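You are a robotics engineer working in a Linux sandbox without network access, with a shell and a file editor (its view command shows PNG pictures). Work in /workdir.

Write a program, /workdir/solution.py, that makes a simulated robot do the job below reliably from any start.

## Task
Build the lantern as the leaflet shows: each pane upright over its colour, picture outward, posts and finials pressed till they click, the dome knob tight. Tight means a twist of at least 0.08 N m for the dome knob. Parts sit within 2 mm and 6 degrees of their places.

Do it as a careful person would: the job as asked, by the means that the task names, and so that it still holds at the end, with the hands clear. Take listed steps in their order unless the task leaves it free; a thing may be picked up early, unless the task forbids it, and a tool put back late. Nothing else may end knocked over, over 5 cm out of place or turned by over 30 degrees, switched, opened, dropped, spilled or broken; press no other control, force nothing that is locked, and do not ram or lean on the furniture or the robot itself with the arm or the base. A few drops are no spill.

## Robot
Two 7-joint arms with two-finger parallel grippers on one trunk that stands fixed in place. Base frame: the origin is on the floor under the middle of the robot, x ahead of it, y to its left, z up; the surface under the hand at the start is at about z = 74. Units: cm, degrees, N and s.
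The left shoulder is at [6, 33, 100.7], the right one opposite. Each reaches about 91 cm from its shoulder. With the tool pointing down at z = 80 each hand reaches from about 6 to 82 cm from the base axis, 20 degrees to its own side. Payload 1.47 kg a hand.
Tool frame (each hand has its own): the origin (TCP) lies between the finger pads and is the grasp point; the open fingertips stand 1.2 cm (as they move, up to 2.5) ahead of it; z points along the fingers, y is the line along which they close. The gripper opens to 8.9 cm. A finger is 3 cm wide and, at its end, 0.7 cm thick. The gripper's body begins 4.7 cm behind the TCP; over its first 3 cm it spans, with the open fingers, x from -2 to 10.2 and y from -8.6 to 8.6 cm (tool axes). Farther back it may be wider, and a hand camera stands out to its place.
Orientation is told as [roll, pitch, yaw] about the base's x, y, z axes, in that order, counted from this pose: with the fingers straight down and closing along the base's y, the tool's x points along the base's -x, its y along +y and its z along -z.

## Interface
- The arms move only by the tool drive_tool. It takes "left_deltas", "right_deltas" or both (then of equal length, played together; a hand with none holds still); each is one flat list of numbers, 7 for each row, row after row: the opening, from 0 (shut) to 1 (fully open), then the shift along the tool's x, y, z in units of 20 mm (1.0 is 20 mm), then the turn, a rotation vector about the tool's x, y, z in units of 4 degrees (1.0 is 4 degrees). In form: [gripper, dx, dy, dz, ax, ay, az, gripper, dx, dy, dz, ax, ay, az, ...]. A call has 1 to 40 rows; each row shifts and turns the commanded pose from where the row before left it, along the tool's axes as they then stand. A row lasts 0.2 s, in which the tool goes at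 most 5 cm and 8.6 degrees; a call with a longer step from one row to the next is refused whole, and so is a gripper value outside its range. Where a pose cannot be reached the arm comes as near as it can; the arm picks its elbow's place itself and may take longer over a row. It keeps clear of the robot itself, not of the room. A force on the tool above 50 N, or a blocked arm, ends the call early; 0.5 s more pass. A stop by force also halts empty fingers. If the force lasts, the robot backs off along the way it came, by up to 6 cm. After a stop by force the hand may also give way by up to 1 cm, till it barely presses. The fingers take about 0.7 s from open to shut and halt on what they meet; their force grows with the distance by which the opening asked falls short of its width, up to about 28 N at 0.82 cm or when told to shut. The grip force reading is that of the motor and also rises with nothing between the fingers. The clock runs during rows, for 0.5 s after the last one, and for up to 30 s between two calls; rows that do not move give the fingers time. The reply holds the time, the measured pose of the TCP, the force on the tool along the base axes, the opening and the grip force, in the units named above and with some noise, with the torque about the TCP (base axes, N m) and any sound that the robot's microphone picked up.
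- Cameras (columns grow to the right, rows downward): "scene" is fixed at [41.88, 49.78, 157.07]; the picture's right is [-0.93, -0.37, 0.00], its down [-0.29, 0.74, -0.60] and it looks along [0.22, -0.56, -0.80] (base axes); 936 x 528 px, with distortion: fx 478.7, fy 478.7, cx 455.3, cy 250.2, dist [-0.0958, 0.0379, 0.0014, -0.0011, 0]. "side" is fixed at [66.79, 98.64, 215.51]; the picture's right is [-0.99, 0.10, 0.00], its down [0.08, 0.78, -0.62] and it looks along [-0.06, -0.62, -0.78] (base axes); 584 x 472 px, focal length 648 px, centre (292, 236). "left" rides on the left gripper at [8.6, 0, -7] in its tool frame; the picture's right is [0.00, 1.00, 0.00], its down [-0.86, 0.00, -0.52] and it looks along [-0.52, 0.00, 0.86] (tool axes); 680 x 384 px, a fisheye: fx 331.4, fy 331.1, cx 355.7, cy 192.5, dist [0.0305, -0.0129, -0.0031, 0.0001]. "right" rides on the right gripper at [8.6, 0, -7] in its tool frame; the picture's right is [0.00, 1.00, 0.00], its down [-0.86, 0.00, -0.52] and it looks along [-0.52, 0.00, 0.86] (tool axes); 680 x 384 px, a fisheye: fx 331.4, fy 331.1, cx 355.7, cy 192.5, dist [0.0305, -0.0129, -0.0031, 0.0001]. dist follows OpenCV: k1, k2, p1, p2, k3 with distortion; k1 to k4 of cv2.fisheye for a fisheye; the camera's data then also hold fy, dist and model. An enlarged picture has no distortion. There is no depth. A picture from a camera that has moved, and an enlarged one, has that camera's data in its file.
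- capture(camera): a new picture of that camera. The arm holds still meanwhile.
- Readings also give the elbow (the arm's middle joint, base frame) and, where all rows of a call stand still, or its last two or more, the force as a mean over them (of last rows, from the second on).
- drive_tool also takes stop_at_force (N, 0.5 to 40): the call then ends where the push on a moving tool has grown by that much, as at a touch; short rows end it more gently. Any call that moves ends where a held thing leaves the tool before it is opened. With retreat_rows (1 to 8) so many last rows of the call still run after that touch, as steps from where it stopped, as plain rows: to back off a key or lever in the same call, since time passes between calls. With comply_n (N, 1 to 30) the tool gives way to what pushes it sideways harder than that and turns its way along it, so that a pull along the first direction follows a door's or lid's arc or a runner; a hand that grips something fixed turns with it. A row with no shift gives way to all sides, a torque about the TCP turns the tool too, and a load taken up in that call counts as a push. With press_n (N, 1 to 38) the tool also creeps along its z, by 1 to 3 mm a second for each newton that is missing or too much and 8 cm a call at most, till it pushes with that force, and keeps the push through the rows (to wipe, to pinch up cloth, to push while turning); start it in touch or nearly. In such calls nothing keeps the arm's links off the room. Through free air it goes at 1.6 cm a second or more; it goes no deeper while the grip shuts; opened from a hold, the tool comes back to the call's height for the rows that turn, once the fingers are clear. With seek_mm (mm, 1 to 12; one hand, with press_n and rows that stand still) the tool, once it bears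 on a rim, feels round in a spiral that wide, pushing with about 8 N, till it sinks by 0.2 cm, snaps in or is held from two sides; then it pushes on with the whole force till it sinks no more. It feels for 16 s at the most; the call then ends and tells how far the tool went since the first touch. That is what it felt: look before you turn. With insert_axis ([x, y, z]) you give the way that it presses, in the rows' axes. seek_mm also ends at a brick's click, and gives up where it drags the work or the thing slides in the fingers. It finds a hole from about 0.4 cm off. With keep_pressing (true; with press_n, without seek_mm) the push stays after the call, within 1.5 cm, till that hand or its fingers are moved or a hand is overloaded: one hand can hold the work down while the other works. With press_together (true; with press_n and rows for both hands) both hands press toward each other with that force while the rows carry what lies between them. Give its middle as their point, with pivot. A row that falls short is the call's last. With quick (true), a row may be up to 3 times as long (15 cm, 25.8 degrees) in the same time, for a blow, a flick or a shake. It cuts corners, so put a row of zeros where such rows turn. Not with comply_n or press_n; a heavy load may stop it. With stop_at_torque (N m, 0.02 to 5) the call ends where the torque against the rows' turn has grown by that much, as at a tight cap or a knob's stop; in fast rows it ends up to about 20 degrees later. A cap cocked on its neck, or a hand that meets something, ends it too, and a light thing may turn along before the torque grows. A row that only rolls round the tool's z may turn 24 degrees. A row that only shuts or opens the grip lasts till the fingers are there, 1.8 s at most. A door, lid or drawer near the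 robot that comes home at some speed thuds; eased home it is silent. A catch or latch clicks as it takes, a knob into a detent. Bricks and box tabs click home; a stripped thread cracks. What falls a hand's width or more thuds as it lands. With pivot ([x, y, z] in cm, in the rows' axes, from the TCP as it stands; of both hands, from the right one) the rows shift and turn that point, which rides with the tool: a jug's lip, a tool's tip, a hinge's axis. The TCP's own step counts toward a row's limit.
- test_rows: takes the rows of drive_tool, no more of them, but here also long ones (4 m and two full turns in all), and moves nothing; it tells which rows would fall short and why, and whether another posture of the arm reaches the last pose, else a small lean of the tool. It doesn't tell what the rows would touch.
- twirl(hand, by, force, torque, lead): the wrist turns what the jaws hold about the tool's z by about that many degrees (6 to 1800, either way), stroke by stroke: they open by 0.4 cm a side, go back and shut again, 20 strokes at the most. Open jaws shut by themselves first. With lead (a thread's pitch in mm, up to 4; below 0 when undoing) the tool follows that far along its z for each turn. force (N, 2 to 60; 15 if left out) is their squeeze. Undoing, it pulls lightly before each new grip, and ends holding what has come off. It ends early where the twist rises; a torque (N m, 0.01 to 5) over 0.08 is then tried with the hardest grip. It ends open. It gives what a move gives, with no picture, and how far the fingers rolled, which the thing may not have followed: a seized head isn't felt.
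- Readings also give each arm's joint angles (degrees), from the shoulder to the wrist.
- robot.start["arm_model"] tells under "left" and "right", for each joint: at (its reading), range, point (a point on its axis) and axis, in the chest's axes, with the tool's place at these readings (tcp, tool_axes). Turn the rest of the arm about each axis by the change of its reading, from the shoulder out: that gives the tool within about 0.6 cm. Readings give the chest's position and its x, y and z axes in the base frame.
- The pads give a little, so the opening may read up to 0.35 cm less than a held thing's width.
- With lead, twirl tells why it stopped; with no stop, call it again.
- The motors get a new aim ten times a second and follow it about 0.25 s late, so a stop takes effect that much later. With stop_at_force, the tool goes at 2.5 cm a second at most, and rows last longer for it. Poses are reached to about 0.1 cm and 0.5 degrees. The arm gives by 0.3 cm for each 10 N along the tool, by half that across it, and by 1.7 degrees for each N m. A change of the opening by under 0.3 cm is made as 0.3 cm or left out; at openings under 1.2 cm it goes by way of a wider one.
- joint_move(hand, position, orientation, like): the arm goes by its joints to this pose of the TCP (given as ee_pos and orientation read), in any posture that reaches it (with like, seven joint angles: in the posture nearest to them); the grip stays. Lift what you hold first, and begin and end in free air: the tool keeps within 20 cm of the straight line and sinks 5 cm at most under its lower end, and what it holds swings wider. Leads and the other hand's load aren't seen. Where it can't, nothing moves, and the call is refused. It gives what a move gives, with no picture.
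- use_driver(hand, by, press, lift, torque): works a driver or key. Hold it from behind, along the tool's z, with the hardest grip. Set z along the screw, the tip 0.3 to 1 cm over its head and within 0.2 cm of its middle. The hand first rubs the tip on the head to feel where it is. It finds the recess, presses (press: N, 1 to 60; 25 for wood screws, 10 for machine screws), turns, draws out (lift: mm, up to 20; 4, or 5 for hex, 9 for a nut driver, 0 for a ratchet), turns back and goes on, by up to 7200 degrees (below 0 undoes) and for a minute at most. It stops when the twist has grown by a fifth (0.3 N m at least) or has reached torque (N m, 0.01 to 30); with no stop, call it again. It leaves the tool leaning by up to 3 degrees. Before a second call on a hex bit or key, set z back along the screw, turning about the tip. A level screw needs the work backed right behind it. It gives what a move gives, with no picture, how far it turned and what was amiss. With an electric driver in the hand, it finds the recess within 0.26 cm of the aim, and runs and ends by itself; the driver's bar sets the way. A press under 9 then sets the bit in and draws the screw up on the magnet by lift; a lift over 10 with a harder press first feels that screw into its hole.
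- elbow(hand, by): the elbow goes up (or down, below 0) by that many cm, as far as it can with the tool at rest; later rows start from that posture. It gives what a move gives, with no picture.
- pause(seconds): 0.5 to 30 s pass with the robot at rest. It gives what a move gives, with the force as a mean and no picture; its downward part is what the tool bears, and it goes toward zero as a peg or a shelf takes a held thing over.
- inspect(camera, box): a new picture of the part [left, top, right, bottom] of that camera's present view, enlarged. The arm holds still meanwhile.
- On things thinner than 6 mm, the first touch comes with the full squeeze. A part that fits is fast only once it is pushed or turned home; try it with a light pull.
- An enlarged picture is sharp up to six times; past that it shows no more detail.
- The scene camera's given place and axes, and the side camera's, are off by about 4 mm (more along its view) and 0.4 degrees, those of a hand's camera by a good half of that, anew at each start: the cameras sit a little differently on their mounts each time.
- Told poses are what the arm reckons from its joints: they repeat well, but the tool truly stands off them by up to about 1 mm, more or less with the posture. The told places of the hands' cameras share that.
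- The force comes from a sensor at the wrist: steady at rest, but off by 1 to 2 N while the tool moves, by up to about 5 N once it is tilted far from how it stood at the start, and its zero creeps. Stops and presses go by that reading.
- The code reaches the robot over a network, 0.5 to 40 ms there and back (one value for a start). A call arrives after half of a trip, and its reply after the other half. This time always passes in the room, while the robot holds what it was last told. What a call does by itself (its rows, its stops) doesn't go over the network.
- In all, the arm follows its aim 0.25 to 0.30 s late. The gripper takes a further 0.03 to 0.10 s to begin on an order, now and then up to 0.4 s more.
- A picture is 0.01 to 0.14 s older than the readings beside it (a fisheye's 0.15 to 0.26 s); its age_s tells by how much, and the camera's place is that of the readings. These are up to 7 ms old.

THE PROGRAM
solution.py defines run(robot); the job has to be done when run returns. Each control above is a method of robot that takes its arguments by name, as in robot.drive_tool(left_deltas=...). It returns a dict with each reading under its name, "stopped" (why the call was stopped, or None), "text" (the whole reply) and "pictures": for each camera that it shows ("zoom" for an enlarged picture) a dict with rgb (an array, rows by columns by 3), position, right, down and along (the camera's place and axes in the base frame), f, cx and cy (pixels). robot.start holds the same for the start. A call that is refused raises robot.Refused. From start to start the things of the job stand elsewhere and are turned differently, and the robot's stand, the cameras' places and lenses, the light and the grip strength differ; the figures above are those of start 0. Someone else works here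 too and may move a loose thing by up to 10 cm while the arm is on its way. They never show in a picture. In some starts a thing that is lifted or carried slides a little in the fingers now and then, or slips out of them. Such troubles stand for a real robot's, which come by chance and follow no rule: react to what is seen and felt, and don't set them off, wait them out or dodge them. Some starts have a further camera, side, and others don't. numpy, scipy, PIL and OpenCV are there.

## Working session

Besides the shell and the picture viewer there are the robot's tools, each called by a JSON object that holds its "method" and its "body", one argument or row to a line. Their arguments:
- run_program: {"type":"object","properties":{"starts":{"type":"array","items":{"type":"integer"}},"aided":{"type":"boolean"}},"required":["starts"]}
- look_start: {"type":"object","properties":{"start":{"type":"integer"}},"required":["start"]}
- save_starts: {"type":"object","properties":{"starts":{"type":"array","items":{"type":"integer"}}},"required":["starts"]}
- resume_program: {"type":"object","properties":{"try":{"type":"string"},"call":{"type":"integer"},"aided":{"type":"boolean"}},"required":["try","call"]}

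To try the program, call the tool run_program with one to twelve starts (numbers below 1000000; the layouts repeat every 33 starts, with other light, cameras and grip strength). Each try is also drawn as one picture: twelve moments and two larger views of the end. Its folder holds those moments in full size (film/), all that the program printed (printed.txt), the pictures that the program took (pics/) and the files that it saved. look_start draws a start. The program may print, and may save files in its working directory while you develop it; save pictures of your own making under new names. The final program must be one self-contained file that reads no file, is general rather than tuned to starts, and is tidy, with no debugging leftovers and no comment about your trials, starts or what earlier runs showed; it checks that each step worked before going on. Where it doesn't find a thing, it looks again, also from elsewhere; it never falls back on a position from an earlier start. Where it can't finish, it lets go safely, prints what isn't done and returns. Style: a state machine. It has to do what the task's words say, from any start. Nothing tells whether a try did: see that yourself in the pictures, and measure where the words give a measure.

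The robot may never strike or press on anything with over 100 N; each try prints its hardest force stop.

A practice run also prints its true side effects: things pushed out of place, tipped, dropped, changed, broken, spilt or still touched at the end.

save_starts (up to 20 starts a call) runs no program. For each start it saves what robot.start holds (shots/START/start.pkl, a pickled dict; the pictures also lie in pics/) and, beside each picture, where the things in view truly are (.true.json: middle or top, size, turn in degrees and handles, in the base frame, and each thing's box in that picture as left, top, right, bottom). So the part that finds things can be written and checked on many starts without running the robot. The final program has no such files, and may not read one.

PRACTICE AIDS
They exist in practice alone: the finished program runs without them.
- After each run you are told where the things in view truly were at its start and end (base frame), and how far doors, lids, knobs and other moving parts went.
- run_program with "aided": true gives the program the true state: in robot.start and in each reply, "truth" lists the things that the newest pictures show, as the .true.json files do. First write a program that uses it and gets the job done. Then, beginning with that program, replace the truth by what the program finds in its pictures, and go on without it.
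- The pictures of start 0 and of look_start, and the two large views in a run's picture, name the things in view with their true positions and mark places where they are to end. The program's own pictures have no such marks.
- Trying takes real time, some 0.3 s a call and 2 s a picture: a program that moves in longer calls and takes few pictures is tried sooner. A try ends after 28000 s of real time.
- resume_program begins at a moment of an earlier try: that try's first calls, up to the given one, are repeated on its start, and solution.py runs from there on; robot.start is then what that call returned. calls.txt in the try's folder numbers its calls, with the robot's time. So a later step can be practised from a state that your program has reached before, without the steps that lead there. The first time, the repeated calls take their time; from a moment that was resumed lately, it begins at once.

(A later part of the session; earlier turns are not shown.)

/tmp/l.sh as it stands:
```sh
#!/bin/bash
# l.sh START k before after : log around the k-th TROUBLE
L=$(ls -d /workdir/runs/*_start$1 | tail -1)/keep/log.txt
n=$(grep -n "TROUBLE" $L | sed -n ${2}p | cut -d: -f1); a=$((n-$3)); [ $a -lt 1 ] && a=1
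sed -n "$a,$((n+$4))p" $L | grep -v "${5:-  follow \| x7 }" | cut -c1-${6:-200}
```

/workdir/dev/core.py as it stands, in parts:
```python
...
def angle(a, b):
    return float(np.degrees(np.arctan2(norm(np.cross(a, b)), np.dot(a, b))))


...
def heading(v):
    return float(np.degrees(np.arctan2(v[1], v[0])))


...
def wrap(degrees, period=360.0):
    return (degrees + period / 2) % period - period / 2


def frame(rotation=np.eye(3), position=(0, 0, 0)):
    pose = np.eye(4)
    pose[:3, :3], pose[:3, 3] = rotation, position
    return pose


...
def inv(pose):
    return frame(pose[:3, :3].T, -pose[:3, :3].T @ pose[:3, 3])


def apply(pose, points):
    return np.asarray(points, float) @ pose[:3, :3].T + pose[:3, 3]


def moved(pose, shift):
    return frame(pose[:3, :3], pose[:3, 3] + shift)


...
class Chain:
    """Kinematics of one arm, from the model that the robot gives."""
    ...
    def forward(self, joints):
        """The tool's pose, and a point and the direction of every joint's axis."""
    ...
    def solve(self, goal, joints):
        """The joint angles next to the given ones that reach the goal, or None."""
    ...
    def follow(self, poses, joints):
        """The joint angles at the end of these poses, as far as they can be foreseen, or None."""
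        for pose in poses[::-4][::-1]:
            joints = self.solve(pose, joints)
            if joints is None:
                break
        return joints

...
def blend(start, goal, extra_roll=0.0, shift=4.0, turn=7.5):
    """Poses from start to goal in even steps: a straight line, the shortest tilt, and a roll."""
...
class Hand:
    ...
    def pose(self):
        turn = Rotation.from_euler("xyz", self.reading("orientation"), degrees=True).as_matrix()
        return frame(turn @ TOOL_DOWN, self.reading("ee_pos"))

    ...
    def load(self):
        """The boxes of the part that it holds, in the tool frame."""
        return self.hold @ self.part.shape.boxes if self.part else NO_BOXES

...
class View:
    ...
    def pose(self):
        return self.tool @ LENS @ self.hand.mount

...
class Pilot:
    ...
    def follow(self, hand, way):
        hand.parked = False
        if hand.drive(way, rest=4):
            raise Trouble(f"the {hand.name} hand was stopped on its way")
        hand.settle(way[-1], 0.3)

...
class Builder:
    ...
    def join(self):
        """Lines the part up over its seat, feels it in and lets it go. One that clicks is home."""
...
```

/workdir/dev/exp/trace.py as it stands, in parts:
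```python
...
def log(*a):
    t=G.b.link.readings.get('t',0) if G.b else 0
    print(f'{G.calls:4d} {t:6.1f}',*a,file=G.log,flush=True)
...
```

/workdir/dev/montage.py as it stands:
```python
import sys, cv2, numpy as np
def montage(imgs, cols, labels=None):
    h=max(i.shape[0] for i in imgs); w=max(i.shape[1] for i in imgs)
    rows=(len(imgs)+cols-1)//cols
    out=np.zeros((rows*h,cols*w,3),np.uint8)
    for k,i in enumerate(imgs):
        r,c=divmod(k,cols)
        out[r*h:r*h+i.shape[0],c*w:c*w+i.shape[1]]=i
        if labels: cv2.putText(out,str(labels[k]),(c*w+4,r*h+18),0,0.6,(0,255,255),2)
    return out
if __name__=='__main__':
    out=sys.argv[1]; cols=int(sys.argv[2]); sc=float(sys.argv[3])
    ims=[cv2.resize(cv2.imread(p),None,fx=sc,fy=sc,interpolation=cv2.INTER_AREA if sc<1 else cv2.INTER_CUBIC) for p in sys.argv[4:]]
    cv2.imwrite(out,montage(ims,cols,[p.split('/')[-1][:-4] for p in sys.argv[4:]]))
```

```bash
cd /workdir; cat dev/exp/trace.py | head -90 | cut -c1-220; ls runs/032_start501 runs/032_start501/keep; grep -n -i "table\|pressed" runs/032_start501/calls.txt | head -5 | cut -c1-250
```

```text
import pickle, os, time, sys, traceback
np.set_printoptions(precision=2,suppress=True,linewidth=200)
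os.makedirs('keep',exist_ok=True)
class G: b=None; state='init'; calls=0; views=[]; log=open('keep/log.txt','w'); t0=time.time(); stop=None; cpu=0
def log(*a):
    t=G.b.link.readings.get('t',0) if G.b else 0
    print(f'{G.calls:4d} {t:6.1f}',*a,file=G.log,flush=True)
def snapshot():
    b=G.b; B=b.bench; j=b.job
    return dict(things=[(t.pose,t.seat) for t in (B.table,B.mat,*B.things)],state=G.state,call=G.calls,
        hands={h.name:dict(pose=h.pose,width=h.width,mount=h.mount,gain=h.gain,hold=h.hold,joints=h.joints,parked=h.parked,opening=h.opening,part=B.things.index(h.part) if h.part else None) for h in b.pilot.hands},
        job=j and dict(hand=j.hand.name,part=B.things.index(j.part),grasp=vars(j.grasp),goal=j.goal,seat=j.seat),fast=[t.fast for t in B.things],truth=b.link.readings.get('truth'))
def wrapm(cls,name,after):
    f=getattr(cls,name) if cls else globals()[name]
    def g(*a,**k):
        t=time.time(); r=f(*a,**k); after(r,time.time()-t,*a,**k); return r
    if cls: setattr(cls,name,g)
    else: globals()[name]=g
def _view(r,dt,v,pic,hand):
    G.views.append(dict(data={k:x for k,x in G.pic.items() if k!='rgb'},focal=pic['f'],hand=hand.name,snap=snapshot())); log(f'   view {len(G.views)-1} {hand.name} f={pic["f"]:.0f}')
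wrapm(View,'__init__',_view)
def _call(r,dt,link,name,**k):
    G.calls+=1
    if name in('capture','inspect'): G.pic=r['pictures']['zoom' if name=='inspect' else k['camera']]
    if r.get('heard'): log('   HEARD',r['heard'])
    if r.get('stopped'): log('   stopped',name,str(r['stopped'])[:150])
    if name=='test_rows' and 'fall short' in r['text']: log('   test:',r['text'][:230])
    if name=='twirl': log('   twirl',r.get('fingers rolled'),r.get(k['hand']+'_ee_pos'),r.get(k['hand']+'_force'),r.get(k['hand']+'_finger_gap'))
wrapm(Link,'call',_call)
_refine=refine
def refine(things,views,blockers,pivot,sigma,*a,**k):
    before=things[0].pose; s=_refine(things,views,blockers,pivot,sigma,*a,**k)
    if sys._getframe(1).f_code.co_name!='best_fit':
        e=inv(pivot)@things[0].pose@inv(before)@pivot
        log(f'   fit {things[0].shape.name} x{len(views)} support {s:.2f}',e[:3,3],spin_of(e[:3,:3]).round(1))
    return s
_drive=Hand.drive
def drive(h,poses,*a,**k):
    r=_drive(h,poses,*a,**k)
    if len(poses) and not r and not k.get('press_n') and norm(h.pose[:3,3]-poses[-1][:3,3])>0.3 and norm(h.force)<6: log('   short',h.name,poses[-1][:3,3]-h.pose[:3,3],h.joints.round(0),h.force.round(1),h.link.readings['
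    if k.get('press_n'): log('   pressed',h.pose[:3,3]-poses[0][:3,3],'of',poses[-1][:3,3]-poses[0][:3,3],h.force.round(1))
    return r
Hand.drive=drive
_feel=Hand.feel_down
def feel(h,depth,limit,**k):
    z=h.pose[2,3]; p=h.pose[:2,3]; c=G.calls; r=_feel(h,depth,limit,**k); log(f'   feel {depth:.2f} left {r:.2f} z {h.pose[2,3]:.2f} force',h.force.round(1),'aside',h.pose[:2,3]-p,'calls',G.calls-c); return r
Hand.feel_down=feel
wrapm(Hand,'grip',lambda r,dt,h,o: log(f'   grip {o:.2f} -> {h.width:.2f}',h.force.round(1)))
wrapm(Pilot,'fly',lambda r,dt,p,h,g,*a: log(f'   fly {h.name} {r} {dt:.0f}s',g[:3,3].round(1),f'lean {angle(g[:3,2],-Z):.0f} cam {heading(g[:3,0]):.0f}',h.joints.round(0),f'slack {h.chain.slack(g):.1f}'))
wrapm(Bench,'find_again',lambda r,dt,B,t,v: log(f'   found {t.shape.name}',t.middle,f'tilt {t.tilt:.0f} heading {heading(t.pose[:3,2]):.0f} {dt:.1f}s'))
def _survey(r,dt,B,v):
    log('   survey missing',[t.shape.name for t in r],f'{dt:.0f}s')
    log('     '+' | '.join(f'{t.shape.name[:6]} {t.middle.round(1).tolist()} t{t.tilt:.0f} h{heading(t.pose[:3,2 if t.lies else 0]):.0f}' for t in [B.mat]+B.known() if t.seat is None or t is B.base))
    G.views[-1]['after']=snapshot()
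wrapm(Bench,'survey',_survey)
wrapm(Pilot,'follow',lambda r,dt,p,h,w: log(f'   follow {h.name} {len(w)} rows top {max(x[2,3] for x in w):.0f}',w[-1][:3,3].round(1),h.joints.round(0)))
wrapm(Hand,'swing',lambda r,dt,h,q: log('   SWING',h.name,h.joints.round(0),h.pose[:3,3].round(1)))
for _n in ('joining','standing_up','offering','moving','pushing'):
    wrapm(Planner,_n,lambda r,dt,p,t,_n=_n,**k: (r or dt>1) and log(f'   plan {_n} {t.shape.name} {bool(r)} {dt:.0f}s'))
_bf=best_fit
def best_fit(thing,starts,views,blockers):
    s=_bf(thing,starts,views,blockers)
    if G.b and G.b.failures: log(f'     guess {thing.shape.name} n{len(starts)} {s:.2f}',thing.middle.round(1),f't{thing.tilt:.0f}')
    return s
def _wrap_state(name):
    f=getattr(Builder,name)
    def g(b):
        G.b=b; G.state=name; j=b.job
        log(name.upper(),f'[{time.time()-G.t0:.0f}s]',*((j.part.shape.name,j.hand.name,j.aim.name,j.goal[:3,3].round(1),f'cost {j.grasp.cost:.1f} lean {angle(j.grasp.hold[2,:3],-Z):.0f} w {j.grasp.width}') if name in('pi
        if G.stop and G.stop(b,name): return State.DONE
        try: return f(b)
        except Trouble as e: log('!! TROUBLE',e); save(); raise
    setattr(Builder,name,g)
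for s in State:
    if s is not State.DONE: _wrap_state(s.name.lower())
def save(): pickle.dump(dict(views=G.views,last=snapshot()),open('keep/trace.pkl','wb'))
_run=run
def run(robot):
    try: _run(robot)
    except Exception: log(traceback.format_exc()); raise
    finally: save(); print(f'[{G.calls} calls, {len(G.views)} views, {time.time()-G.t0:.0f}s real, t={G.b.link.readings["t"]:.0f}]')
runs/032_start501:
calls.txt
film
film.png
keep
pics
printed.txt
solution.py

runs/032_start501/keep:
log.txt
trace.pkl
```

```bash
cd /workdir; head -c 600 runs/032_start501/calls.txt; echo; grep -E "PICK|SET_DOWN|short|stopped|SWING|HEARD" runs/032_start501/keep/log.txt | grep -v "snap\|click" | cut -c1-150 | head -70
```

```text
1 0.1 s capture
2 0.1 s capture
3 0.1 s test_rows
4 8.7 s drive_tool
5 11.0 s drive_tool
6 11.0 s test_rows
7 13.7 s drive_tool
8 13.7 s capture
9 13.8 s test_rows
10 20.9 s drive_tool
11 20.9 s capture
12 21.0 s test_rows
13 24.3 s drive_tool
14 24.3 s capture
15 24.3 s test_rows
16 30.7 s drive_tool
17 30.7 s test_rows
18 39.8 s drive_tool
19 42.2 s drive_tool
20 42.2 s capture
21 42.2 s test_rows
22 45.5 s drive_tool
23 45.5 s capture
24 45.6 s test_rows
25 48.7 s drive_tool
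26 48.7 s capture
27 48.7 s test_rows
28 55.9 s drive_tool
29 55.9 s capture
30 57.3 s test_rows
31 61.1 s drive_tool
  65  141.1 PICK [198s] tea light right JOIN [64.   1.  75.7] cost 0.0 lean 0 w 3.75
 108  202.6 PICK [267s] finial right SET_DOWN [50.4  5.7 75. ] cost 0.9 lean 90 w 1.8
 114  214.3 SET_DOWN [277s]
 131  238.1    stopped drive_tool stopped in row 3 (right hand): the arm was blocked (forearm on something outside); the commanded pose is now the mea
 140  257.4    SWING right [-15. -48.  -0. 133.  24.  87. 107.] [ 33.6 -30.2 113.6]
 150  278.3 PICK [340s] finial right SET_DOWN [50.9  1.8 75.6] cost 4.1 lean 90 w 2.8
 156  294.8 SET_DOWN [353s]
 181  336.8 PICK [401s] finial left SET_DOWN [60.2 21.9 75.6] cost 2.6 lean 105 w 1.8
 187  354.6 SET_DOWN [416s]
 206  385.6 PICK [447s] post right JOIN [68.7  5.7 76.7] cost 2.4 lean 20 w 1.6
 265  476.9    short left [ 0.01 -0.    0.4 ] [ -0.  57.  48.  57. -40.  80. 100.] [ 1.6 -0.4  4.3] t: 476.9 left_ee_pos: [68.17, 5.96, 89.11] left_or
 272  486.9 PICK [570s] post right JOIN [68.6 -3.6 76.8] cost 1.2 lean 10 w 1.6
 321  560.8    short right [ 0.01 -0.01  0.4 ] [23. 42.  3. 71. -2. 57. -4.] [-0.9 -0.3  5.4] t: 560.8 left_ee_pos: [43.71, 32.0, 113.28] left_orienta
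 326  565.8 PICK [688s] post right JOIN [59.4  5.6 76.8] cost 0.0 lean 0 w 1.6
 386  653.0 PICK [808s] post right JOIN [59.2 -3.7 77. ] cost 0.0 lean 0 w 1.6
 436  722.2    short right [0.03 0.01 0.38] [ 15.  31.  18.  89. -10.  62. -85.] [1.4 1.1 3.9] t: 722.2 left_ee_pos: [43.7, 31.97, 113.39] left_orient
 443  735.9 PICK [916s] pane left JOIN [64.   5.7 76.8] cost 0.0 lean 0 w 0.3
 489  799.3 PICK [1009s] pane left JOIN [68.6  1.  76.9] cost 2.9 lean 20 w 0.3
 534  865.2 PICK [1112s] pane left JOIN [59.2  0.9 77. ] cost 0.0 lean 0 w 0.3
 579  929.5    test: left hand would fall short: row 24, 25, 26, 27, 28 (row 24: joint 7 at its end (1 is at the shoulder); short by 3.0 cm and 9.0 de
 580  929.5    test: left hand would fall short: row 25, 26, 27, 28, 29 (row 25: joint 7 at its end (1 is at the shoulder); short by 1.8 cm and 5.0 de
 581  929.5 PICK [1227s] pane left JOIN [63.9 -3.7 77. ] cost 1.2 lean 10 w 0.3
 590  945.4    test: left hand would fall short: row 17, 18, 19, 20, 21, 22, 23 (row 17: joint 7 at its end (1 is at the shoulder); short by 0.5 cm an
 591  945.4    test: left hand would fall short: row 18, 19, 20, 21, 22, 23, 24 (row 18: joint 7 at its end (1 is at the shoulder); short by 1.7 cm an
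 636 1015.5    test: right hand would fall short: row 26, 27, 28, 29, 30 (row 26: joint 7 at its end (1 is at the shoulder); short by 1.5 cm and 5.0 d
 637 1015.5 PICK [1354s] roof right JOIN [63.8  1.  86.1] cost 1.2 lean 10 w 3.4
 684 1100.8 PICK [1450s] finial left JOIN [68.7  5.7 87.3] cost 1.2 lean 10 w 1.75
 744 1189.5 PICK [1564s] finial left SET_DOWN [50.4 -6.2 75. ] cost 0.9 lean 90 w 1.8
 752 1205.0 SET_DOWN [1578s]
 773 1237.0    test: left hand would fall short: row 26, 27, 28, 30, 31 (row 26: joint 3, 7 at its end (1 is at the shoulder); short by 2.2 cm and 3.0
 774 1237.0 PICK [1617s] finial left JOIN [68.7 -3.6 87.5] cost 1.2 lean 10 w 1.75
 781 1253.2    test: left hand would fall short: row 12, 13, 14, 16, 17 (row 12: joint 3, 7 at its end (1 is at the shoulder); short by 2.2 cm and 3.0
 800 1282.7    short left [0.   0.05 0.31] [-118.  -65.  110.   61.   63.   74.  157.] [ 0.5 -1.   0.1] t: 1282.7 left_ee_pos: [68.32, -3.42, 90.51] l
 838 1338.2 PICK [1762s] finial right SET_DOWN [50.4  5.7 75. ] cost 0.9 lean 90 w 1.8
 847 1356.8 SET_DOWN [1779s]
 866 1382.1    stopped drive_tool stopped in row 2 (right hand): the arm was blocked (forearm on something outside); the commanded pose is now the mea
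 875 1401.3    SWING right [-15. -48.   0. 133.  24.  87. 107.] [ 33.6 -30.2 113.6]
 884 1413.3 PICK [1837s] finial left JOIN [59.2  5.8 87.3] cost 0.0 lean 0 w 1.75
 932 1489.0    short left [ 0.04 -0.03  0.44] [-104.  -51.  106.   86.   49.   80.   60.] [ 0.4 -0.5  4.5] t: 1489.0 left_ee_pos: [58.93, 5.94, 92.73]
 942 1502.0 PICK [1950s] finial left SET_DOWN [50.4 -6.2 75. ] cost 0.9 lean 90 w 1.8
 951 1517.9 SET_DOWN [1965s]
 973 1551.3 PICK [2010s] finial left JOIN [59.3 -3.7 87.5] cost 0.0 lean 0 w 1.75
 999 1595.0    short left [ 0.09 -0.02  0.3 ] [-108.  -50.  121.   76.   43.   74.   14.] [-0.2 -0.8  0.5] t: 1595.0 left_ee_pos: [59.1, -3.55, 90.76]
1065 1684.8 PICK [2216s] dome knob right SET_DOWN [ 54.4 -14.5  75.2] cost 0.3 lean 90 w 2.8
1074 1706.1 SET_DOWN [2234s]
1099 1742.2 PICK [2279s] dome knob right JOIN [64.1  1.  90.5] cost 1.2 lean 10 w 2.8
1146 1976.3    stopped twirl the twist at the wrist rose to the torque asked for
```

```bash
cd /workdir; awk '$1>=108 && $1<=140' runs/032_start501/keep/log.txt | grep -v "view\|fit " | cut -c1-190; awk '$1>=847 && $1<=868' runs/032_start501/keep/log.txt | grep -v "view\|fit " | cut -c1-190; echo; grep -H "blocked" runs/0[23]*/keep/log.txt | cut -c1-150
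```

```text
 108  202.6    plan standing_up finial True 0s
 108  202.6 PICK [267s] finial right SET_DOWN [50.4  5.7 75. ] cost 0.9 lean 90 w 1.8
 109  206.2    follow right 10 rows top 90 [47.9 -1.3 83.4] [ 18.  21.  20. 114. -12.  46.  70.]
 113  212.8    grip 0.00 -> 1.70 [ 0.2 -0.   0. ]
 114  214.3 SET_DOWN [277s]
 116  219.7    follow right 20 rows top 82 [50.2  4.7 81.8] [-34.  74.  57. 129. -48. -21. -41.]
 116  219.7    fly right True 7s [50.2  4.7 81.8] lean 69 cam 76 [-34.  74.  57. 129. -48. -21. -41.] slack 27.9
 121  226.5    feel 3.70 left -0.05 z 78.05 force [0.1 0.  0.2] aside [0.   0.02] calls 5
 131  238.1    stopped drive_tool stopped in row 3 (right hand): the arm was blocked (forearm on something outside); the commanded pose is now the measured one
 131  238.1    feel 1.18 left 0.89 z 77.76 force [-0.2 -0.1 -0.1] aside [0.17 0.06] calls 10
 132  239.7    grip 3.20 -> 3.18 [-0.1 -0.2 -0. ]
 133  242.0 CHOOSE [310s]
 135  250.0    follow right 33 rows top 113 [ 43.9 -29.9 113.3] [-145.   35.  150.  123.    2.   72.  130.]
 135  250.0    fly right True 5s [ 43.9 -29.9 113.3] lean 26 cam -123 [-145.   35.  150.  123.    2.   72.  130.] slack 23.3
 140  257.4    SWING right [-15. -48.  -0. 133.  24.  87. 107.] [ 33.6 -30.2 113.6]
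 847 1356.8 SET_DOWN [1779s]
 849 1361.9    follow right 19 rows top 82 [50.1  4.7 81.8] [-35.  74.  58. 130. -45. -20. -45.]
 849 1361.9    fly right True 7s [50.1  4.7 81.8] lean 69 cam 75 [-35.  74.  58. 130. -45. -20. -45.] slack 28.0
 853 1367.7    feel 3.70 left -0.04 z 78.15 force [-0.2 -0.2  0. ] aside [ 0.02 -0.03] calls 4
 866 1382.1    stopped drive_tool stopped in row 2 (right hand): the arm was blocked (forearm on something outside); the commanded pose is now the measured one
 866 1382.1    feel 1.22 left 0.70 z 77.63 force [ 0.   0.1 -0.2] aside [0.05 0.06] calls 13
 867 1383.6    grip 3.20 -> 3.18 [-0.1  0.1 -0.1]
 868 1385.9 CHOOSE [1815s]

runs/027_start401/keep/log.txt: 122  222.3    stopped drive_tool stopped in row 2 (right hand): the arm was blocked (forearm on something outside); th
runs/032_start501/keep/log.txt: 131  238.1    stopped drive_tool stopped in row 3 (right hand): the arm was blocked (forearm on something outside); th
runs/032_start501/keep/log.txt: 866 1382.1    stopped drive_tool stopped in row 2 (right hand): the arm was blocked (forearm on something outside); th
runs/032_start505/keep/log.txt: 859 1418.8    stopped drive_tool stopped in row 18 (left hand): the arm was blocked (forearm on something outside); th
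runs/032_start509/keep/log.txt:1429 2141.2    stopped drive_tool stopped in row 3 (left hand): the arm was blocked (hand on something outside); the co
runs/032_start509/keep/log.txt:1523 2292.5    stopped drive_tool stopped in row 3 (right hand): the arm was blocked (forearm on something outside); th
```

```bash
cd /workdir; ls shots | head -3; cat > /tmp/el.py <<'E'
import sys,re; sys.path.insert(0,'/workdir/dev')
from off import *
st=pickle.load(open(sorted(glob.glob('/workdir/shots/*/start.pkl'))[0],'rb'))
chest=frame(np.array(st['chest axes']).T,st['chest position']); C={n:Chain(st['arm_model'][n],chest) for n in('left','right')}
if __name__=='__main__':
  rows=[]
  for f in sys.argv[1:]:
    state=''; L=open(f+'/keep/log.txt').read().split('\n')
    for i,l in enumerate(L):
        m=re.match(r'\s*(\d+)\s+[\d.]+ ([A-Z_]+) ',l)
        if m: state=m[2]
        m=re.match(r'\s*(\d+).*follow (\w+) .*\] \[(.*)\]',l)
        if m:
            q=np.array(m[3].split(),float); pose,pts,_=C[m[2]].forward(q)
            blocked=any('blocked' in x for x in L[i-1:i+6])
            rows.append((pts[3][2],f[-3:],m[1],state,m[2],pts[3].round(0),pts[5].round(0),pose[:3,3].round(0),round(angle(pose[:3,2],-Z)),round(heading(pose[:3,2])),q.astype(int),'BLOCKED'*blocked))
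  rows.sort(key=lambda r:r[0])
  for r in rows[:int(26)]: print(*r[1:])
  print(len(rows),np.percentile([r[0] for r in rows],[1,2,5,10,50])); S=[r for r in rows if r[3]=='SET_DOWN']; print(len(S),np.percentile([r[0] for r in S],[5,10,25,50,75,95]))
E
python3 /tmp/el.py runs/032* runs/027_start401
```

```text
0
1
10
508 925 SET_DOWN right [ 16. -60.  93.] [ 47. -44.  88.] [ 60. -23.  81.] 69 75 [-80 104  78 117 -47  39 -69] 
401 1050 SURVEY left [ 4.  4. 94.] [ 21.  11. 124.] [ 30.  15. 101.] 8 0 [ -80 -111   32  137   64  137  143] 
401 1129 SURVEY left [ 4.  4. 95.] [ 19.  11. 126.] [ 29.  15. 102.] 8 1 [ -82 -111   28  136   61  140  142] 
505 932 SET_DOWN right [ 14. -61.  96.] [ 40. -39.  89.] [ 47. -15.  82.] 70 90 [-84  97  72 135 -41  38 -76] 
510 997 SURVEY left [ 4.  4. 96.] [ 21.  11. 126.] [ 31.  15. 102.] 8 2 [ -81 -108   32  134   64  136  144] 
502 1326 SET_DOWN right [ 21. -58.  96.] [ 42. -32.  87.] [ 55. -10.  82.] 69 74 [-69  95  69 130 -58  13 -54] 
509 1507 SET_DOWN right [ 24. -56.  97.] [ 42. -28.  85.] [53. -5. 82.] 69 75 [-61  93  66 129 -72   6 -38] BLOCKED
504 1069 PICK right [14. -4. 98.] [ 47. -11. 109.] [ 54. -15.  84.] 1 104 [-96 -98  73 111  92 109  65] 
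504 1063 CHOOSE right [14. -4. 98.] [ 45.  -9. 114.] [ 52. -12.  89.] 1 118 [ -96  -99   64  109   91  118 -142] 
509 1326 SET_DOWN right [ 23. -57.  99.] [ 42. -30.  87.] [55. -8. 82.] 70 75 [-64  89  68 131 -43   7 -63] 
504 1066 CHOOSE right [18. -6. 99.] [ 50.  -9. 114.] [ 57. -12.  90.] 1 -72 [-105  -97   64   98   93  116  -51] 
500 223 SET_DOWN right [  6. -63. 101.] [ 36. -48.  91.] [ 43. -25.  82.] 69 91 [-100   87   72  138  -27   50  -91] 
502 891 SET_DOWN left [ 31.  50. 103.] [37. 16. 93.] [50. -3. 82.] 69 -76 [ -44   84   76  136   20  -17 -111] 
401 785 CHOOSE right [ 23. -57. 103.] [ 32. -40. 132.] [ 39. -25. 113.] 25 57 [ 121  -95  -29  124  -61  117 -163] 
510 1127 SET_DOWN right [ 15. -61. 103.] [ 41. -40.  90.] [ 54. -20.  81.] 69 75 [-81  82  70 134 -15  21 -91] 
401 1126 SURVEY left [  4.   3. 103.] [ 22.  -2. 134.] [ 32.  -1. 110.] 7 -4 [-82 -94  30 102  80 142 173] 
511 427 RECOVER right [ 20. -59. 103.] [ 27. -41. 132.] [ 34. -25. 113.] 26 58 [ -66   94  154  130  -52  113 -160] 
505 866 JOIN left [ 27.  54. 104.] [51. 32. 88.] [45.  8. 93.] 90 -91 [ 127  -80 -115  112 -146  -42   49] 
504 951 PICK right [ 17.  -5. 104.] [ 51. -14. 108.] [ 57. -17.  83.] 1 104 [-101  -85   83  105   84   96   64] 
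504 1035 PICK right [  9.  -4. 104.] [ 42. -12. 109.] [ 50. -16.  85.] 2 -13 [-85 -85  80 121  81  94   7] 
511 1135 SET_DOWN right [ 22. -58. 105.] [ 39. -30.  91.] [ 53. -10.  82.] 69 75 [-67  79  70 139  -6   3 -93] 
504 355 CHOOSE right [ 15. -61. 105.] [ 30. -45. 132.] [ 39. -30. 113.] 26 58 [ -78   91  147  125  -52  108 -175] 
502 1205 SET_DOWN left [ 30.  51. 105.] [37. 21. 87.] [50. -0. 82.] 68 -75 [-46  77  62 136 -36 -15 -59] 
508 1126 SET_DOWN right [ 16. -61. 105.] [ 41. -40.  92.] [ 54. -20.  82.] 69 75 [-79  78  71 134  -6  20 -97] 
401 1047 SURVEY left [  2.   4. 105.] [ 24.  -1. 132.] [ 35.  -0. 109.] 8 4 [-75 -89  40 103  74 130 174] 
510 194 CHOOSE left [ 19.  59. 106.] [ 35.  42. 132.] [ 44.  27. 113.] 26 -57 [ -70   88  142  119  -59  106 -175] 
1735 [103.713 106.741 112.891 115.774 124.273]
70 [ 98.04  102.96  110.484 121.822 123.647 126.972]
```

```bash
cd /workdir; awk '$1>=850 && $1<=861' runs/032_start505/keep/log.txt | grep -v "view\|fit " | cut -c1-190; echo;  awk '$1>=1415 && $1<=1432 || $1>=1505 && $1<=1526' runs/032_start509/keep/log.txt | grep -v "view\|fit " | cut -c1-190
```

```text
 851 1405.3    follow left 43 rows top 113 [ 30.  -11.7  83.3] [175. -58. -98. 114. -64.  72. -48.]
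 856 1413.1    grip 0.00 -> 1.73 [-0.1  0.3  1. ]
 857 1414.7 SET_DOWN [1825s]
 859 1418.8    stopped drive_tool stopped in row 18 (left hand): the arm was blocked (forearm on something outside); the commanded pose is now the measured one
 859 1418.8 !! TROUBLE the left hand was stopped on its way
 859 1418.8 RECOVER [1832s]

1416 2125.4    follow left 20 rows top 82 [ 55.6 -13.   81.7] [ 59.  55. -23. 114.  -7. -57.  21.]
1416 2125.4    fly left True 8s [ 55.6 -13.   81.7] lean 69 cam -45 [ 59.  55. -23. 114.  -7. -57.  21.] slack 19.6
1420 2130.8    feel 3.70 left -0.04 z 77.99 force [-0.1  0.1 -0. ] aside [ 0.   -0.08] calls 4
1429 2141.2    stopped drive_tool stopped in row 3 (left hand): the arm was blocked (hand on something outside); the commanded pose is now the measured one
1429 2141.2    feel 1.18 left 0.81 z 77.62 force [-0.   0.  -0.1] aside [0.05 0.05] calls 9
1430 2142.8    grip 3.20 -> 3.19 [-0.  0. -0.]
1431 2145.1 CHOOSE [2857s]
1505 2268.4 SET_DOWN [3023s]
1507 2273.0    follow right 16 rows top 82 [52.3 -5.  81.6] [-61.  93.  66. 129. -72.   6. -38.]
1507 2273.0    fly right True 5s [52.3 -5.  81.6] lean 69 cam 75 [-61.  93.  66. 129. -72.   6. -38.] slack 29.5
1511 2278.8    feel 3.70 left 0.03 z 77.89 force [-0.2  0.   0. ] aside [ 0.04 -0.04] calls 4
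1523 2292.5    stopped drive_tool stopped in row 3 (right hand): the arm was blocked (forearm on something outside); the commanded pose is now the measured one
1523 2292.5    feel 1.18 left 1.06 z 77.77 force [0.1 0.2 0.1] aside [ 0.34 -0.03] calls 12
1524 2294.1    grip 4.20 -> 4.15 [0.  0.2 0.1]
1525 2296.4 CHOOSE [3058s]
```

```bash
cd /workdir; cat > /tmp/el2.py <<'E'
import sys; sys.path.insert(0,'/tmp')
from el import *
c=C['right']; print('back',c.wrist_back,'aside',c.wrist_aside); pose,pts,dirs=c.forward(np.array([0,0,0,90,0,0,0.])); print(apply(inv(pose),pts).round(1),(dirs@pose[:3,:3]).round(2))
rows=[]
for f in sys.argv[1:]:
    state=''; L=open(f+'/keep/log.txt').read().split('\n')
    for i,l in enumerate(L):
        m=re.match(r'\s*(\d+)\s+[\d.]+ ([A-Z_]+) ',l)
        if m: state=m[2]
        m=re.match(r'\s*(\d+).*follow (\w+) .*\] \[(.*)\]',l)
        if m and state=='SET_DOWN':
            q=np.array(m[3].split(),float); pose,pts,_=C[m[2]].forward(q)
            blocked=[x[x.index('blocked')+8:][:9] for x in L[i-1:i+6] if 'blocked' in x]
            if angle(pose[:3,2],-Z)>50: rows.append((pts[5][2],f[-3:],m[1],m[2][0],'el',pts[3].round(0),'wr',pts[5].round(1),pose[:3,3].round(1),round(heading(pose[:3,2])),q[4:].astype(int),*blocked))
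rows.sort(key=lambda r:r[0])
for r in rows[:22]: print(*r[1:])
print(len(rows),np.percentile([r[0] for r in rows],[25,50,75,100]))
E
python3 /tmp/el2.py runs/032* runs/027_start4* runs/026* runs/024*
```

```text
back 24.679938023630356 aside 7.6064760447953725
[[-44.6   0.  -64.2]
 [-44.6   0.  -64.2]
 [-15.3   0.  -64.2]
 [-15.4   0.  -58.9]
 [ -7.6   0.  -24.7]
 [ -7.6   0.  -24.7]
 [  0.    0.  -15. ]] [[ 1. -0. -0.]
 [-0. -1. -0.]
 [ 1. -0. -0.]
 [-0. -1. -0.]
 [ 0. -0.  1.]
 [-0. -1. -0.]
 [-0.  0.  1.]]
505 122 l el [ -4.   7. 112.] wr [10.7 -7.2 83.6] [ 32.8 -20.4  81.9] -29 [ 67 -39   5]
509 1416 l el [ 22.  11. 114.] wr [39.6  7.3 83.7] [ 55.8 -12.7  81.5] -45 [ -7 -57  21] (hand on 
400 198 l el [ 25.  18. 117.] wr [33.9 12.1 83.7] [ 40. -13.  82.] -75 [-39 -67   4]
500 184 r el [ 30. -25. 116.] wr [ 38.5 -15.6  83.8] [45.7  9.2 82. ] 74 [-50 -58  -1]
401 109 r el [ 30. -26. 117.] wr [ 36.  -15.1  83.8] [43.5  9.5 82.1] 75 [-48 -57  -7] (forearm 
509 1507 r el [ 24. -56.  97.] wr [ 41.7 -28.   85.1] [52.6 -4.9 81.8] 75 [-72   6 -38] (forearm 
501 116 r el [ 32. -46. 106.] wr [ 38.8 -17.9  85.3] [49.9  5.1 81.8] 76 [-48 -21 -41] (forearm 
408 145 r el [ 32. -41. 112.] wr [ 18.4 -22.3  85.7] [ 42.6 -14.2  81.8] 31 [-10 -91 -44]
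409 115 r el [ 27. -51. 110.] wr [ 32.7 -26.7  85.7] [50.  -7.8 81.9] 60 [-42 -36 -46]
511 1050 l el [ -2.   6. 109.] wr [24.2  1.6 85.7] [ 42.9 -15.7  81.8] -30 [ 25 -39  48]
501 849 r el [ 32. -46. 106.] wr [ 38.5 -18.   85.8] [49.8  4.9 81.8] 76 [-45 -20 -45] (forearm 
402 119 r el [ 29. -52. 104.] wr [ 38.  -22.8  86.3] [50.3 -0.5 82.1] 75 [-46 -14 -52]
502 1326 r el [ 21. -58.  96.] wr [ 42.1 -32.   86.5] [54.6 -9.8 82.1] 74 [-58  13 -54]
502 1205 l el [ 30.  51. 105.] wr [37.3 21.5 87.1] [49.9 -0.4 81.7] -75 [-36 -15 -59]
509 1326 r el [ 23. -57.  99.] wr [ 41.8 -29.9  87.4] [54.5 -8.  82. ] 75 [-43   7 -63]
508 925 r el [ 16. -60.  93.] wr [ 47.  -44.1  87.8] [ 60.  -22.7  81.4] 75 [-47  39 -69]
505 932 r el [ 14. -61.  96.] wr [ 40.  -38.6  88.7] [ 47.3 -14.8  82. ] 90 [-41  38 -76]
403 246 r el [  1.  -4. 101.] wr [ 33.3 -10.4  90. ] [49.7  7.8 82. ] 30 [ -3 -52  84]
510 1127 r el [ 15. -61. 103.] wr [ 40.7 -40.3  90.3] [ 53.9 -19.9  81.3] 75 [-15  21 -91]
333 716 l el [11. 62. 95.] wr [44.9 55.3 90.6] [52.4 32.1 82.2] -90 [-34  67 -86]
335 843 l el [15. 61. 95.] wr [50.  59.9 90.7] [57.7 36.9 81.9] -90 [-31  75 -90]
500 223 r el [  6. -63. 101.] wr [ 36.2 -48.   90.7] [ 43.3 -24.8  81.8] 91 [-27  50 -91]
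76 [90.508 96.43  96.963 98.098]
```

```bash
cd /workdir; cat > /tmp/el3.py <<'E'
import sys; sys.path.insert(0,'/tmp')
from el import *
def cases(folders):
  for f in folders:
    state=''; L=open(f+'/keep/log.txt').read().split('\n'); last={}
    for i,l in enumerate(L):
        m=re.match(r'\s*(\d+)\s+[\d.]+ ([A-Z_]+) ',l)
        if m: state=m[2]
        m=re.match(r'\s*(\d+).*follow (\w+) .*\] \[(.*)\]',l)
        if m:
            q=np.array(m[3].split(),float); c=C[m[2]]; pose,pts,dirs=c.forward(q)
            blocked=any('blocked' in x for x in L[i-1:i+6])
            if state=='SET_DOWN' and angle(pose[:3,2],-Z)>50: yield f[-3:],m[1],m[2],last[m[2]],q,pose,pts,dirs,blocked
            last[m[2]]=q
if __name__=='__main__':
  rows=[]
  for f,call,h,q0,q,pose,pts,dirs,blocked in cases(sys.argv[1:]):
    c=C[h]; side=1 if h=='left' else -1
    rel=-side*wrap(heading(pose[:3,2])-heading(pose[:3,3]-c.shoulder))
    p0=c.forward(q0)[0]; pred=None
    for roll in (0,360,-360):
        way=blend(p0,moved(p0,Z*4))+blend(moved(p0,Z*4),pose,roll,shift=2.5); x=c.follow(way,q0)
        if x is not None and (pred is None or abs(x[6]-q[6])<abs(pred[6]-q[6])): pred=x
    rows.append((round(rel),f'{f}{h[0]} z{pts[5][2]:.0f}/{c.forward(pred)[1][5][2] if pred is not None else 0:.0f} j7 {q0[6]:.0f}>{q[6]:.0f}'+'!'*blocked))
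  rows.sort(); print(' | '.join(f'{a} {b}' for a,b in rows))
E
python3 /tmp/el3.py runs/032* runs/027_start4* runs/026* runs/024*
```

```text
-34 505l z84/97 j7 6>5 | -24 511l z97/97 j7 48>169 | -23 511l z86/87 j7 106>48 | -23 511l z98/98 j7 -10>170 | -22 500l z96/96 j7 -24>150 | -22 507l z97/97 j7 -98>151 | -22 508l z96/96 j7 24>136 | -21 406r z98/98 j7 -24>174 | -21 503l z97/97 j7 17>147 | -20 401l z97/97 j7 103>151 | -20 404l z97/97 j7 18>148 | -20 500l z97/97 j7 102>150 | -15 401r z98/90 j7 94>169 | -15 502r z97/97 j7 146>154 | -13 403r z90/90 j7 140>84 | -11 507l z96/96 j7 173>147 | -10 400r z94/84 j7 152>117 | -6 510l z93/94 j7 -104>114 | 2 509l z84/84 j7 -72>21! | 3 408r z86/88 j7 -80>-44 | 20 406l z98/98 j7 -16>-163 | 21 411l z97/97 j7 -141>-151 | 22 400l z84/84 j7 115>4 | 26 401r z84/84 j7 130>-7! | 27 500r z84/84 j7 -31>-1 | 30 409r z86/92 j7 50>-46 | 33 502r z98/98 j7 175>-159 | 33 508l z96/96 j7 -59>-142 | 34 501l z97/97 j7 -105>-147 | 34 501l z97/97 j7 -82>-148 | 35 501r z85/89 j7 70>-41! | 35 501r z86/96 j7 35>-45! | 36 502l z93/98 j7 16>-111 | 38 402r z86/91 j7 71>-52 | 38 502l z87/87 j7 -81>-59 | 38 505r z97/98 j7 -80>-170 | 44 410r z97/97 j7 -73>-149 | 44 509r z85/85 j7 -35>-38! | 44 509r z95/97 j7 -49>-131 | 48 509r z87/87 j7 -27>-63 | 49 502r z87/87 j7 18>-54 | 49 511r z91/93 j7 -124>-93 | 51 401r z93/97 j7 14>-110 | 51 511r z97/97 j7 -157>-148 | 53 509r z97/97 j7 -77>-153 | 54 507r z97/97 j7 53>-149 | 55 501r z97/97 j7 -123>-150 | 55 504r z96/96 j7 7>-138 | 56 507r z97/96 j7 -21>-148 | 56 507r z97/97 j7 -60>-148 | 58 506r z97/97 j7 111>-155 | 59 504r z97/97 j7 119>-145 | 60 504r z97/93 j7 122>-151 | 60 504r z97/97 j7 99>-151 | 60 506r z97/90 j7 85>-151 | 60 506r z97/97 j7 121>-151 | 60 506r z97/97 j7 164>-151 | 60 506r z97/97 j7 81>-149 | 60 508r z92/96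 j7 7>-97 | 60 510r z90/91 j7 -144>-91 | 61 504r z96/96 j7 -108>-150 | 63 510r z97/97 j7 -17>-151 | 64 508r z88/87 j7 -39>-69 | 65 335r z97/97 j7 -93>-154 | 65 335r z97/97 j7 77>-157 | 65 510r z96/96 j7 -58>-142 | 67 505r z89/89 j7 25>-76 | 70 404r z98/97 j7 -124>-170 | 72 508r z97/97 j7 161>-150 | 78 503r z97/97 j7 -148>-155 | 79 500r z91/91 j7 -5>-91 | 84 505r z97/97 j7 -10>-164 | 85 406r z92/92 j7 -64>-97 | 89 333l z91/90 j7 -77>-86 | 94 335l z91/90 j7 128>-90 | 95 335l z91/90 j7 -39>-89
```

```bash
cd /workdir; cat > /tmp/el4.py <<'E'
import sys; sys.path.insert(0,'/tmp')
from el3 import *
rows=[]
for f,call,h,q0,q,pose,pts,dirs,blocked in cases(sys.argv[1:]):
    c=C[h]; p0=c.forward(q0)[0]; best=None
    for roll in (0,360,-360):
        a=moved(p0,-Z*2.5); way=blend(p0,a)+blend(a,pose,roll,shift=2.5); x=q0; tr=[]
        for w in way[::-2][::-1]:
            x=c.solve(w,x)
            if x is None: break
            tr.append(x)
        if x is not None and (best is None or abs(x[6]-q[6])<abs(best[-1][6]-q[6])): best=np.array(tr)
    if best is None: continue
    P=c.forward(best[-1])[1]
    rows.append((round(best[:,5].min()),f'{f}{h[0]} z{pts[5][2]:.0f}/{P[5][2]:.0f} el{pts[3][2]:.0f}/{P[3][2]:.0f} j6={q[5]:.0f}'+'!'*blocked))
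rows.sort(); print(' | '.join(f'{a} {b}' for a,b in rows))
E
python3 /tmp/el4.py runs/032* runs/027_start4* runs/026* runs/024*; sed -n 60,176p dev/src/00_head.py
```

```text
-94 408r z86/84 el112/116 j6=-91 | -92 400r z94/84 el113/118 j6=70 | -78 401r z98/90 el127/102 j6=50 | -67 400l z84/84 el117/117 j6=-67 | -59 500r z84/84 el116/117 j6=-58 | -58 401r z84/84 el117/117 j6=-57! | -57 509l z84/84 el114/113 j6=-57! | -52 403r z90/90 el101/102 j6=-52 | -39 511l z86/86 el109/109 j6=-39 | -36 511l z97/91 el123/101 j6=39 | -35 511l z98/92 el123/100 j6=37 | -32 409r z86/87 el110/108 j6=-36 | -23 505l z84/94 el112/101 j6=-39 | -20 501r z85/86 el106/105 j6=-21! | -20 502r z98/91 el124/103 j6=45 | -19 501r z86/86 el106/106 j6=-20! | -19 502l z93/96 el103/101 j6=-17 | -16 505r z97/93 el125/103 j6=41 | -15 502l z87/87 el105/105 j6=-15 | -14 402r z86/87 el104/104 j6=-14 | -9 509r z95/96 el107/107 j6=-3 | -6 406r z98/98 el128/128 j6=53 | -5 509r z87/87 el99/97 j6=7 | 1 502r z97/97 el123/124 j6=50 | 1 511r z91/92 el105/105 j6=3 | 4 500l z96/96 el122/122 j6=49 | 4 509r z85/85 el97/97 j6=6! | 9 401r z93/95 el107/109 j6=7 | 11 401l z97/97 el124/124 j6=54 | 11 500l z97/97 el124/124 j6=56 | 11 507l z97/97 el122/122 j6=48 | 12 411l z97/97 el124/126 j6=59 | 12 502r z87/87 el96/96 j6=13 | 12 505r z89/89 el96/96 j6=38 | 13 504r z97/93 el123/108 j6=57 | 14 506r z97/97 el122/123 j6=50 | 15 406l z98/98 el128/128 j6=57 | 16 507l z96/96 el116/116 j6=32 | 16 510l z93/93 el109/111 j6=46 | 18 508r z92/92 el105/107 j6=20 | 20 508l z96/96 el117/118 j6=49 | 20 510r z90/91 el103/104 j6=21 | 21 504r z96/96 el124/123 j6=62 | 23 501r z97/97 el121/121 j6=39 | 23 509r z97/97 el124/124 j6=55 | 25 404r z98/98 el127/127 j6=89 | 26 506r z97/97 el124/124 j6=75 | 27 410r z97/97 el124/124 j6=74 | 27 507r z97/97 el122/123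 j6=83 | 28 505r z97/97 el127/127 j6=79 | 28 510r z97/97 el123/124 j6=54 | 29 511r z97/97 el116/124 j6=22 | 30 335r z97/97 el123/123 j6=94 | 30 404l z97/97 el122/122 j6=51 | 30 503l z97/97 el122/122 j6=51 | 31 406r z92/92 el103/104 j6=62 | 31 506r z97/97 el122/123 j6=89 | 31 507r z97/97 el121/121 j6=85 | 32 335r z97/97 el125/123 j6=62 | 32 500r z91/91 el101/101 j6=50 | 32 506r z97/97 el124/125 j6=86 | 33 503r z97/97 el120/122 j6=100 | 34 506r z97/97 el122/124 j6=89 | 38 501l z97/97 el123/123 j6=65 | 38 504r z97/97 el122/123 j6=87 | 38 510r z96/96 el117/119 j6=93 | 39 508l z96/96 el121/122 j6=70 | 39 508r z97/97 el124/124 j6=62 | 40 501l z97/97 el123/124 j6=65 | 42 508r z88/87 el93/89 j6=39 | 46 335l z91/90 el95/90 j6=75 | 51 507r z97/97 el122/122 j6=90 | 59 335l z91/90 el95/91 j6=75 | 63 333l z91/90 el95/91 j6=67 | 70 504r z97/97 el118/118 j6=100 | 91 504r z96/96 el110/109 j6=119

def heading(v):
    return float(np.degrees(np.arctan2(v[1], v[0])))


def level(degrees):
    """The horizontal unit vector with this heading."""
    return np.array([np.cos(np.radians(degrees)), np.sin(np.radians(degrees)), 0.0])


def wrap(degrees, period=360.0):
    return (degrees + period / 2) % period - period / 2


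def frame(rotation=np.eye(3), position=(0, 0, 0)):
    pose = np.eye(4)
    pose[:3, :3], pose[:3, 3] = rotation, position
    return pose


def axes(y, z):
    """Rotation with this z axis and with its y axis as near y as can be."""
    z = unit(z)
    x = unit(np.cross(y, z))
    return np.column_stack([x, np.cross(z, x), z])


def rigid(pose):
    """The pose without the rounding errors that would otherwise build up in it."""
    return frame(axes(pose[:3, 1], pose[:3, 2]), pose[:3, 3])


def inv(pose):
    return frame(pose[:3, :3].T, -pose[:3, :3].T @ pose[:3, 3])


def apply(pose, points):
    return np.asarray(points, float) @ pose[:3, :3].T + pose[:3, 3]


def moved(pose, shift):
    return frame(pose[:3, :3], pose[:3, 3] + shift)


def backed(pose, distance):
    """The pose drawn back along its own z axis."""
    return moved(pose, -distance * pose[:3, 2])


def nudged(pose, change):
    """The pose shifted by change[:3] and turned by change[3:], both in its own axes."""
    return pose @ frame(spin(change[3:]), change[:3])


def flat(v):
    return np.array([v[0], v[1], 0.0])


def gap(a, b):
    """Horizontal distance between two poses."""
    return norm(a[:2, 3] - b[:2, 3])


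def ramp(value, off, on):
    return np.clip((value - off) / (on - off), 0, 1)


def box(low, high):
    """A box is the matrix that takes the cube from -1 to 1 onto it; a pose times a box is a box."""
    low, high = np.array(low, float), np.array(high, float)
    return frame(np.diag(np.abs(high - low) / 2), (low + high) / 2)


def column(half_x, half_y, bottom, top):
    return box((-half_x, -half_y, bottom), (half_x, half_y, top))


def grown(boxes, margin):
    sizes = np.linalg.norm(boxes[:, :3, :3], axis=1, keepdims=True)
    boxes = boxes.copy()
    boxes[:, :3, :3] *= np.maximum(sizes + margin, 0.01) / sizes
    return boxes


def swept(poses, boxes):
    """The boxes at each of the poses."""
    return (np.array(poses)[:, None] @ boxes).reshape(-1, 4, 4)


def heights(boxes):
    """The heights of the lowest and the highest corner of the boxes."""
    middles, halves = boxes[:, 2, 3], np.abs(boxes[:, 2, :3]).sum(1)
    return float((middles - halves).min()), float((middles + halves).max())


def clearance(first, second):
    """The least gap between two sets of boxes, by their separating axes, up to 3 cm."""
    a, b = first[:, :3], second[:, :3]
    between = a[:, None, :, 3] - b[None, :, :, 3]
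    spans = np.abs(a[:, None, :, :3]).sum(-1) + np.abs(b[None, :, :, :3]).sum(-1)
    i, j = np.nonzero((np.abs(between) < spans + 3.0).all(-1))
    a, b = a[i, :, :3].swapaxes(1, 2), b[j, :, :3].swapaxes(1, 2)
    crossed = np.cross(a[:, :, None], b[:, None]).reshape(-1, 9, 3)
    directions = unit(np.concatenate([a, b, crossed + 1e-6 * a[:, :1]], 1))
    extents = np.abs(directions @ np.concatenate([a, b], 1).swapaxes(1, 2)).sum(-1)
    gaps = np.abs(directions @ between[i, j][..., None])[..., 0] - extents
    return float(gaps.max(-1).min(initial=3.0))


def hidden(eye, points, boxes, inside=True):
    """Which of the points lie behind one of the boxes, or inside one."""
    into = np.linalg.inv(boxes)
    start = (into[:, :3, :3] @ eye + into[:, :3, 3])[:, None]
    way = (points - eye) @ into[:, :3, :3].swapaxes(1, 2) + 1e-9
    one, other = (-1 - start) / way, (1 - start) / way
    enter, leave = np.minimum(one, other).max(-1), np.maximum(one, other).min(-1)
    return ((enter < leave) & (enter > 0) & ((enter if inside else leave) < 1)).any(0)
```

```bash
cd /workdir; X="view |x7|guess|test:| follow "; sed -i 's/grep -v "${5:-  follow \\| x7 }"/grep -vE "${5:-  follow | x7 }"/' /tmp/l.sh; echo 500; /tmp/l.sh 500 2 14 16 "$X" 150; echo ...; /tmp/l.sh 500 3 9 1 "$X" 150; echo 502; /tmp/l.sh 502 1 7 22 "$X" 150
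```

```text
500
 852 1381.4    fit finial x1 support 0.83 [ 0.01 -0.01  0.  ] [0.2 0.  0. ]
 852 1381.4    fit finial x1 support 0.83 [ 0.01 -0.01  0.01] [0.3 0.  0.1]
 858 1391.8    grip 0.00 -> 1.77 [ 0.1 -0.  -0. ]
 859 1393.3 JOIN [1802s]
 861 1398.2    fly right True 8s [63.6  1.1 94.4] lean 0 cam 0 [  8.  52.  47.  55. -36.  84.  45.] slack 3.0
 863 1398.2    fit roof x1 support 0.81 [0.08 0.01 0.02] [0.3 0.2 0.2]
 863 1398.2    fit roof x1 support 0.68 [-0.21 -0.28  0.12] [-0.   0.3 -0.2]
 863 1398.2    fit finial x2 support 0.30 [-0.18  0.05  0.24] [-0.1  0.9  0. ]
 863 1398.2    fit finial x2 support 0.29 [-0.77  0.12  0.94] [0.2 1.3 0. ]
 863 1398.2    fit finial x2 support 0.29 [-0.77  0.12  0.92] [0.3 2.8 0. ]
 863 1398.2 !! TROUBLE the finial is not to be made out in the fingers
 863 1398.2 RECOVER [1813s]
 867 1400.7    fit roof x2 support 0.69 [-0.02 -0.1   0.15] [0.7 0.1 0.1]
 867 1400.7 CHOOSE [1818s]
 868 1400.7    plan joining finial True 0s
 868 1400.7 JOIN [1818s]
 870 1403.3    fly right True 3s [63.8  1.2 94.5] lean 0 cam 1 [  8.  53.  47.  54. -35.  86.  44.] slack 2.4
 872 1403.3    fit roof x1 support 0.80 [-0.01  0.08  0.01] [ 0.3  0.2 -0.1]
 872 1403.3    fit roof x1 support 0.68 [-0.19 -0.26  0.11] [-0.   0.3 -0.2]
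 872 1403.3    fit finial x2 support 0.49 [ 0.02  0.11 -0.  ] [-0.3 -2.3 -0. ]
 872 1403.3    fit finial x2 support 0.27 [-1.09  0.13  1.2 ] [ 0.1 16.1  0.1]
 872 1403.3    fit finial x2 support 0.30 [-0.98  0.13  1.09] [ 0.2 14.9 -0. ]
...
 922 1470.1 PICK [1933s] finial right JOIN [54.1 10.7 87.3] cost 0.0 lean 0 w 1.75
 924 1475.8    fit finial x1 support 0.82 [ 0.03 -0.01  0.  ] [0.2 0.  0. ]
 924 1475.8    fit finial x1 support 0.83 [ 0.03 -0.01  0.01] [0.4 0.1 0.1]
 927 1482.3    grip 0.00 -> 1.72 [-0.1 -0.1  0. ]
 928 1483.8 JOIN [1945s]
 930 1486.8    HEARD thud
 930 1486.8    stopped drive_tool stopped in row 12 (right hand): the held thing left the tool; the commanded pose is now the measured one
 930 1486.8 !! TROUBLE the finial slipped out of the fingers
 930 1486.8 RECOVER [1950s]
502
 695 1042.8 PICK [1428s] roof right JOIN [63.8  5.9 86. ] cost 1.2 lean 10 w 3.4
 698 1053.7    fit roof x1 support 0.84 [-0.09  0.04  0.  ] [ 0.1 -0.   0. ]
 698 1053.7    fit roof x1 support 0.84 [-0.1   0.04  0.01] [ 0.2 -0.   0. ]
 703 1062.0    stopped drive_tool stopped in row 10 (right hand): the force on the tool changed by as much as was asked; the commanded pose now lies o
 704 1063.4    grip 5.00 -> 5.00 [ 0.3 -0.9  2.1]
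 705 1065.7 !! TROUBLE the fingers met something on their way
 705 1065.7 RECOVER [1446s]
 710 1077.8    fly right True 6s [ 43.7 -25.  113.3] lean 26 cam -123 [-15. -31.  10. 124.  29.  76. 113.] slack 24.0
 710 1077.8 SURVEY [1454s]
 712 1082.2    fly right True 4s [ 31.9 -19.5 112.1] lean 8 cam 180 [-33. -57.  32. 126.  29.  96. 173.] slack 25.3
 715 1089.4    fly right True 6s [ 47.6 -19.5 109.2] lean 36 cam -0 [  4. -34.  16. 140.  -4.  39.  23.] slack 30.8
 718 1092.8    fly right True 3s [ 47.6   2.5 109.2] lean 36 cam -0 [ -6.  -9.  52. 113. -25.  49.  60.] slack 19.5
 721 1099.1    fly right True 4s [ 43.7 -25.  113.3] lean 26 cam -123 [-16. -31.  11. 124.  29.  76. 113.] slack 24.0
 724 1110.7    fly left True 9s [ 31.9   4.5 112.1] lean 8 cam 180 [  60.  -22.   -7.  114.   -9.   83. -126.] slack 19.5
 727 1113.9    fly left True 2s [ 27.9  20.5 104.1] lean 8 cam 180 [  55.  -54.  -13.  147.  -17.   82. -132.] slack 34.1
```

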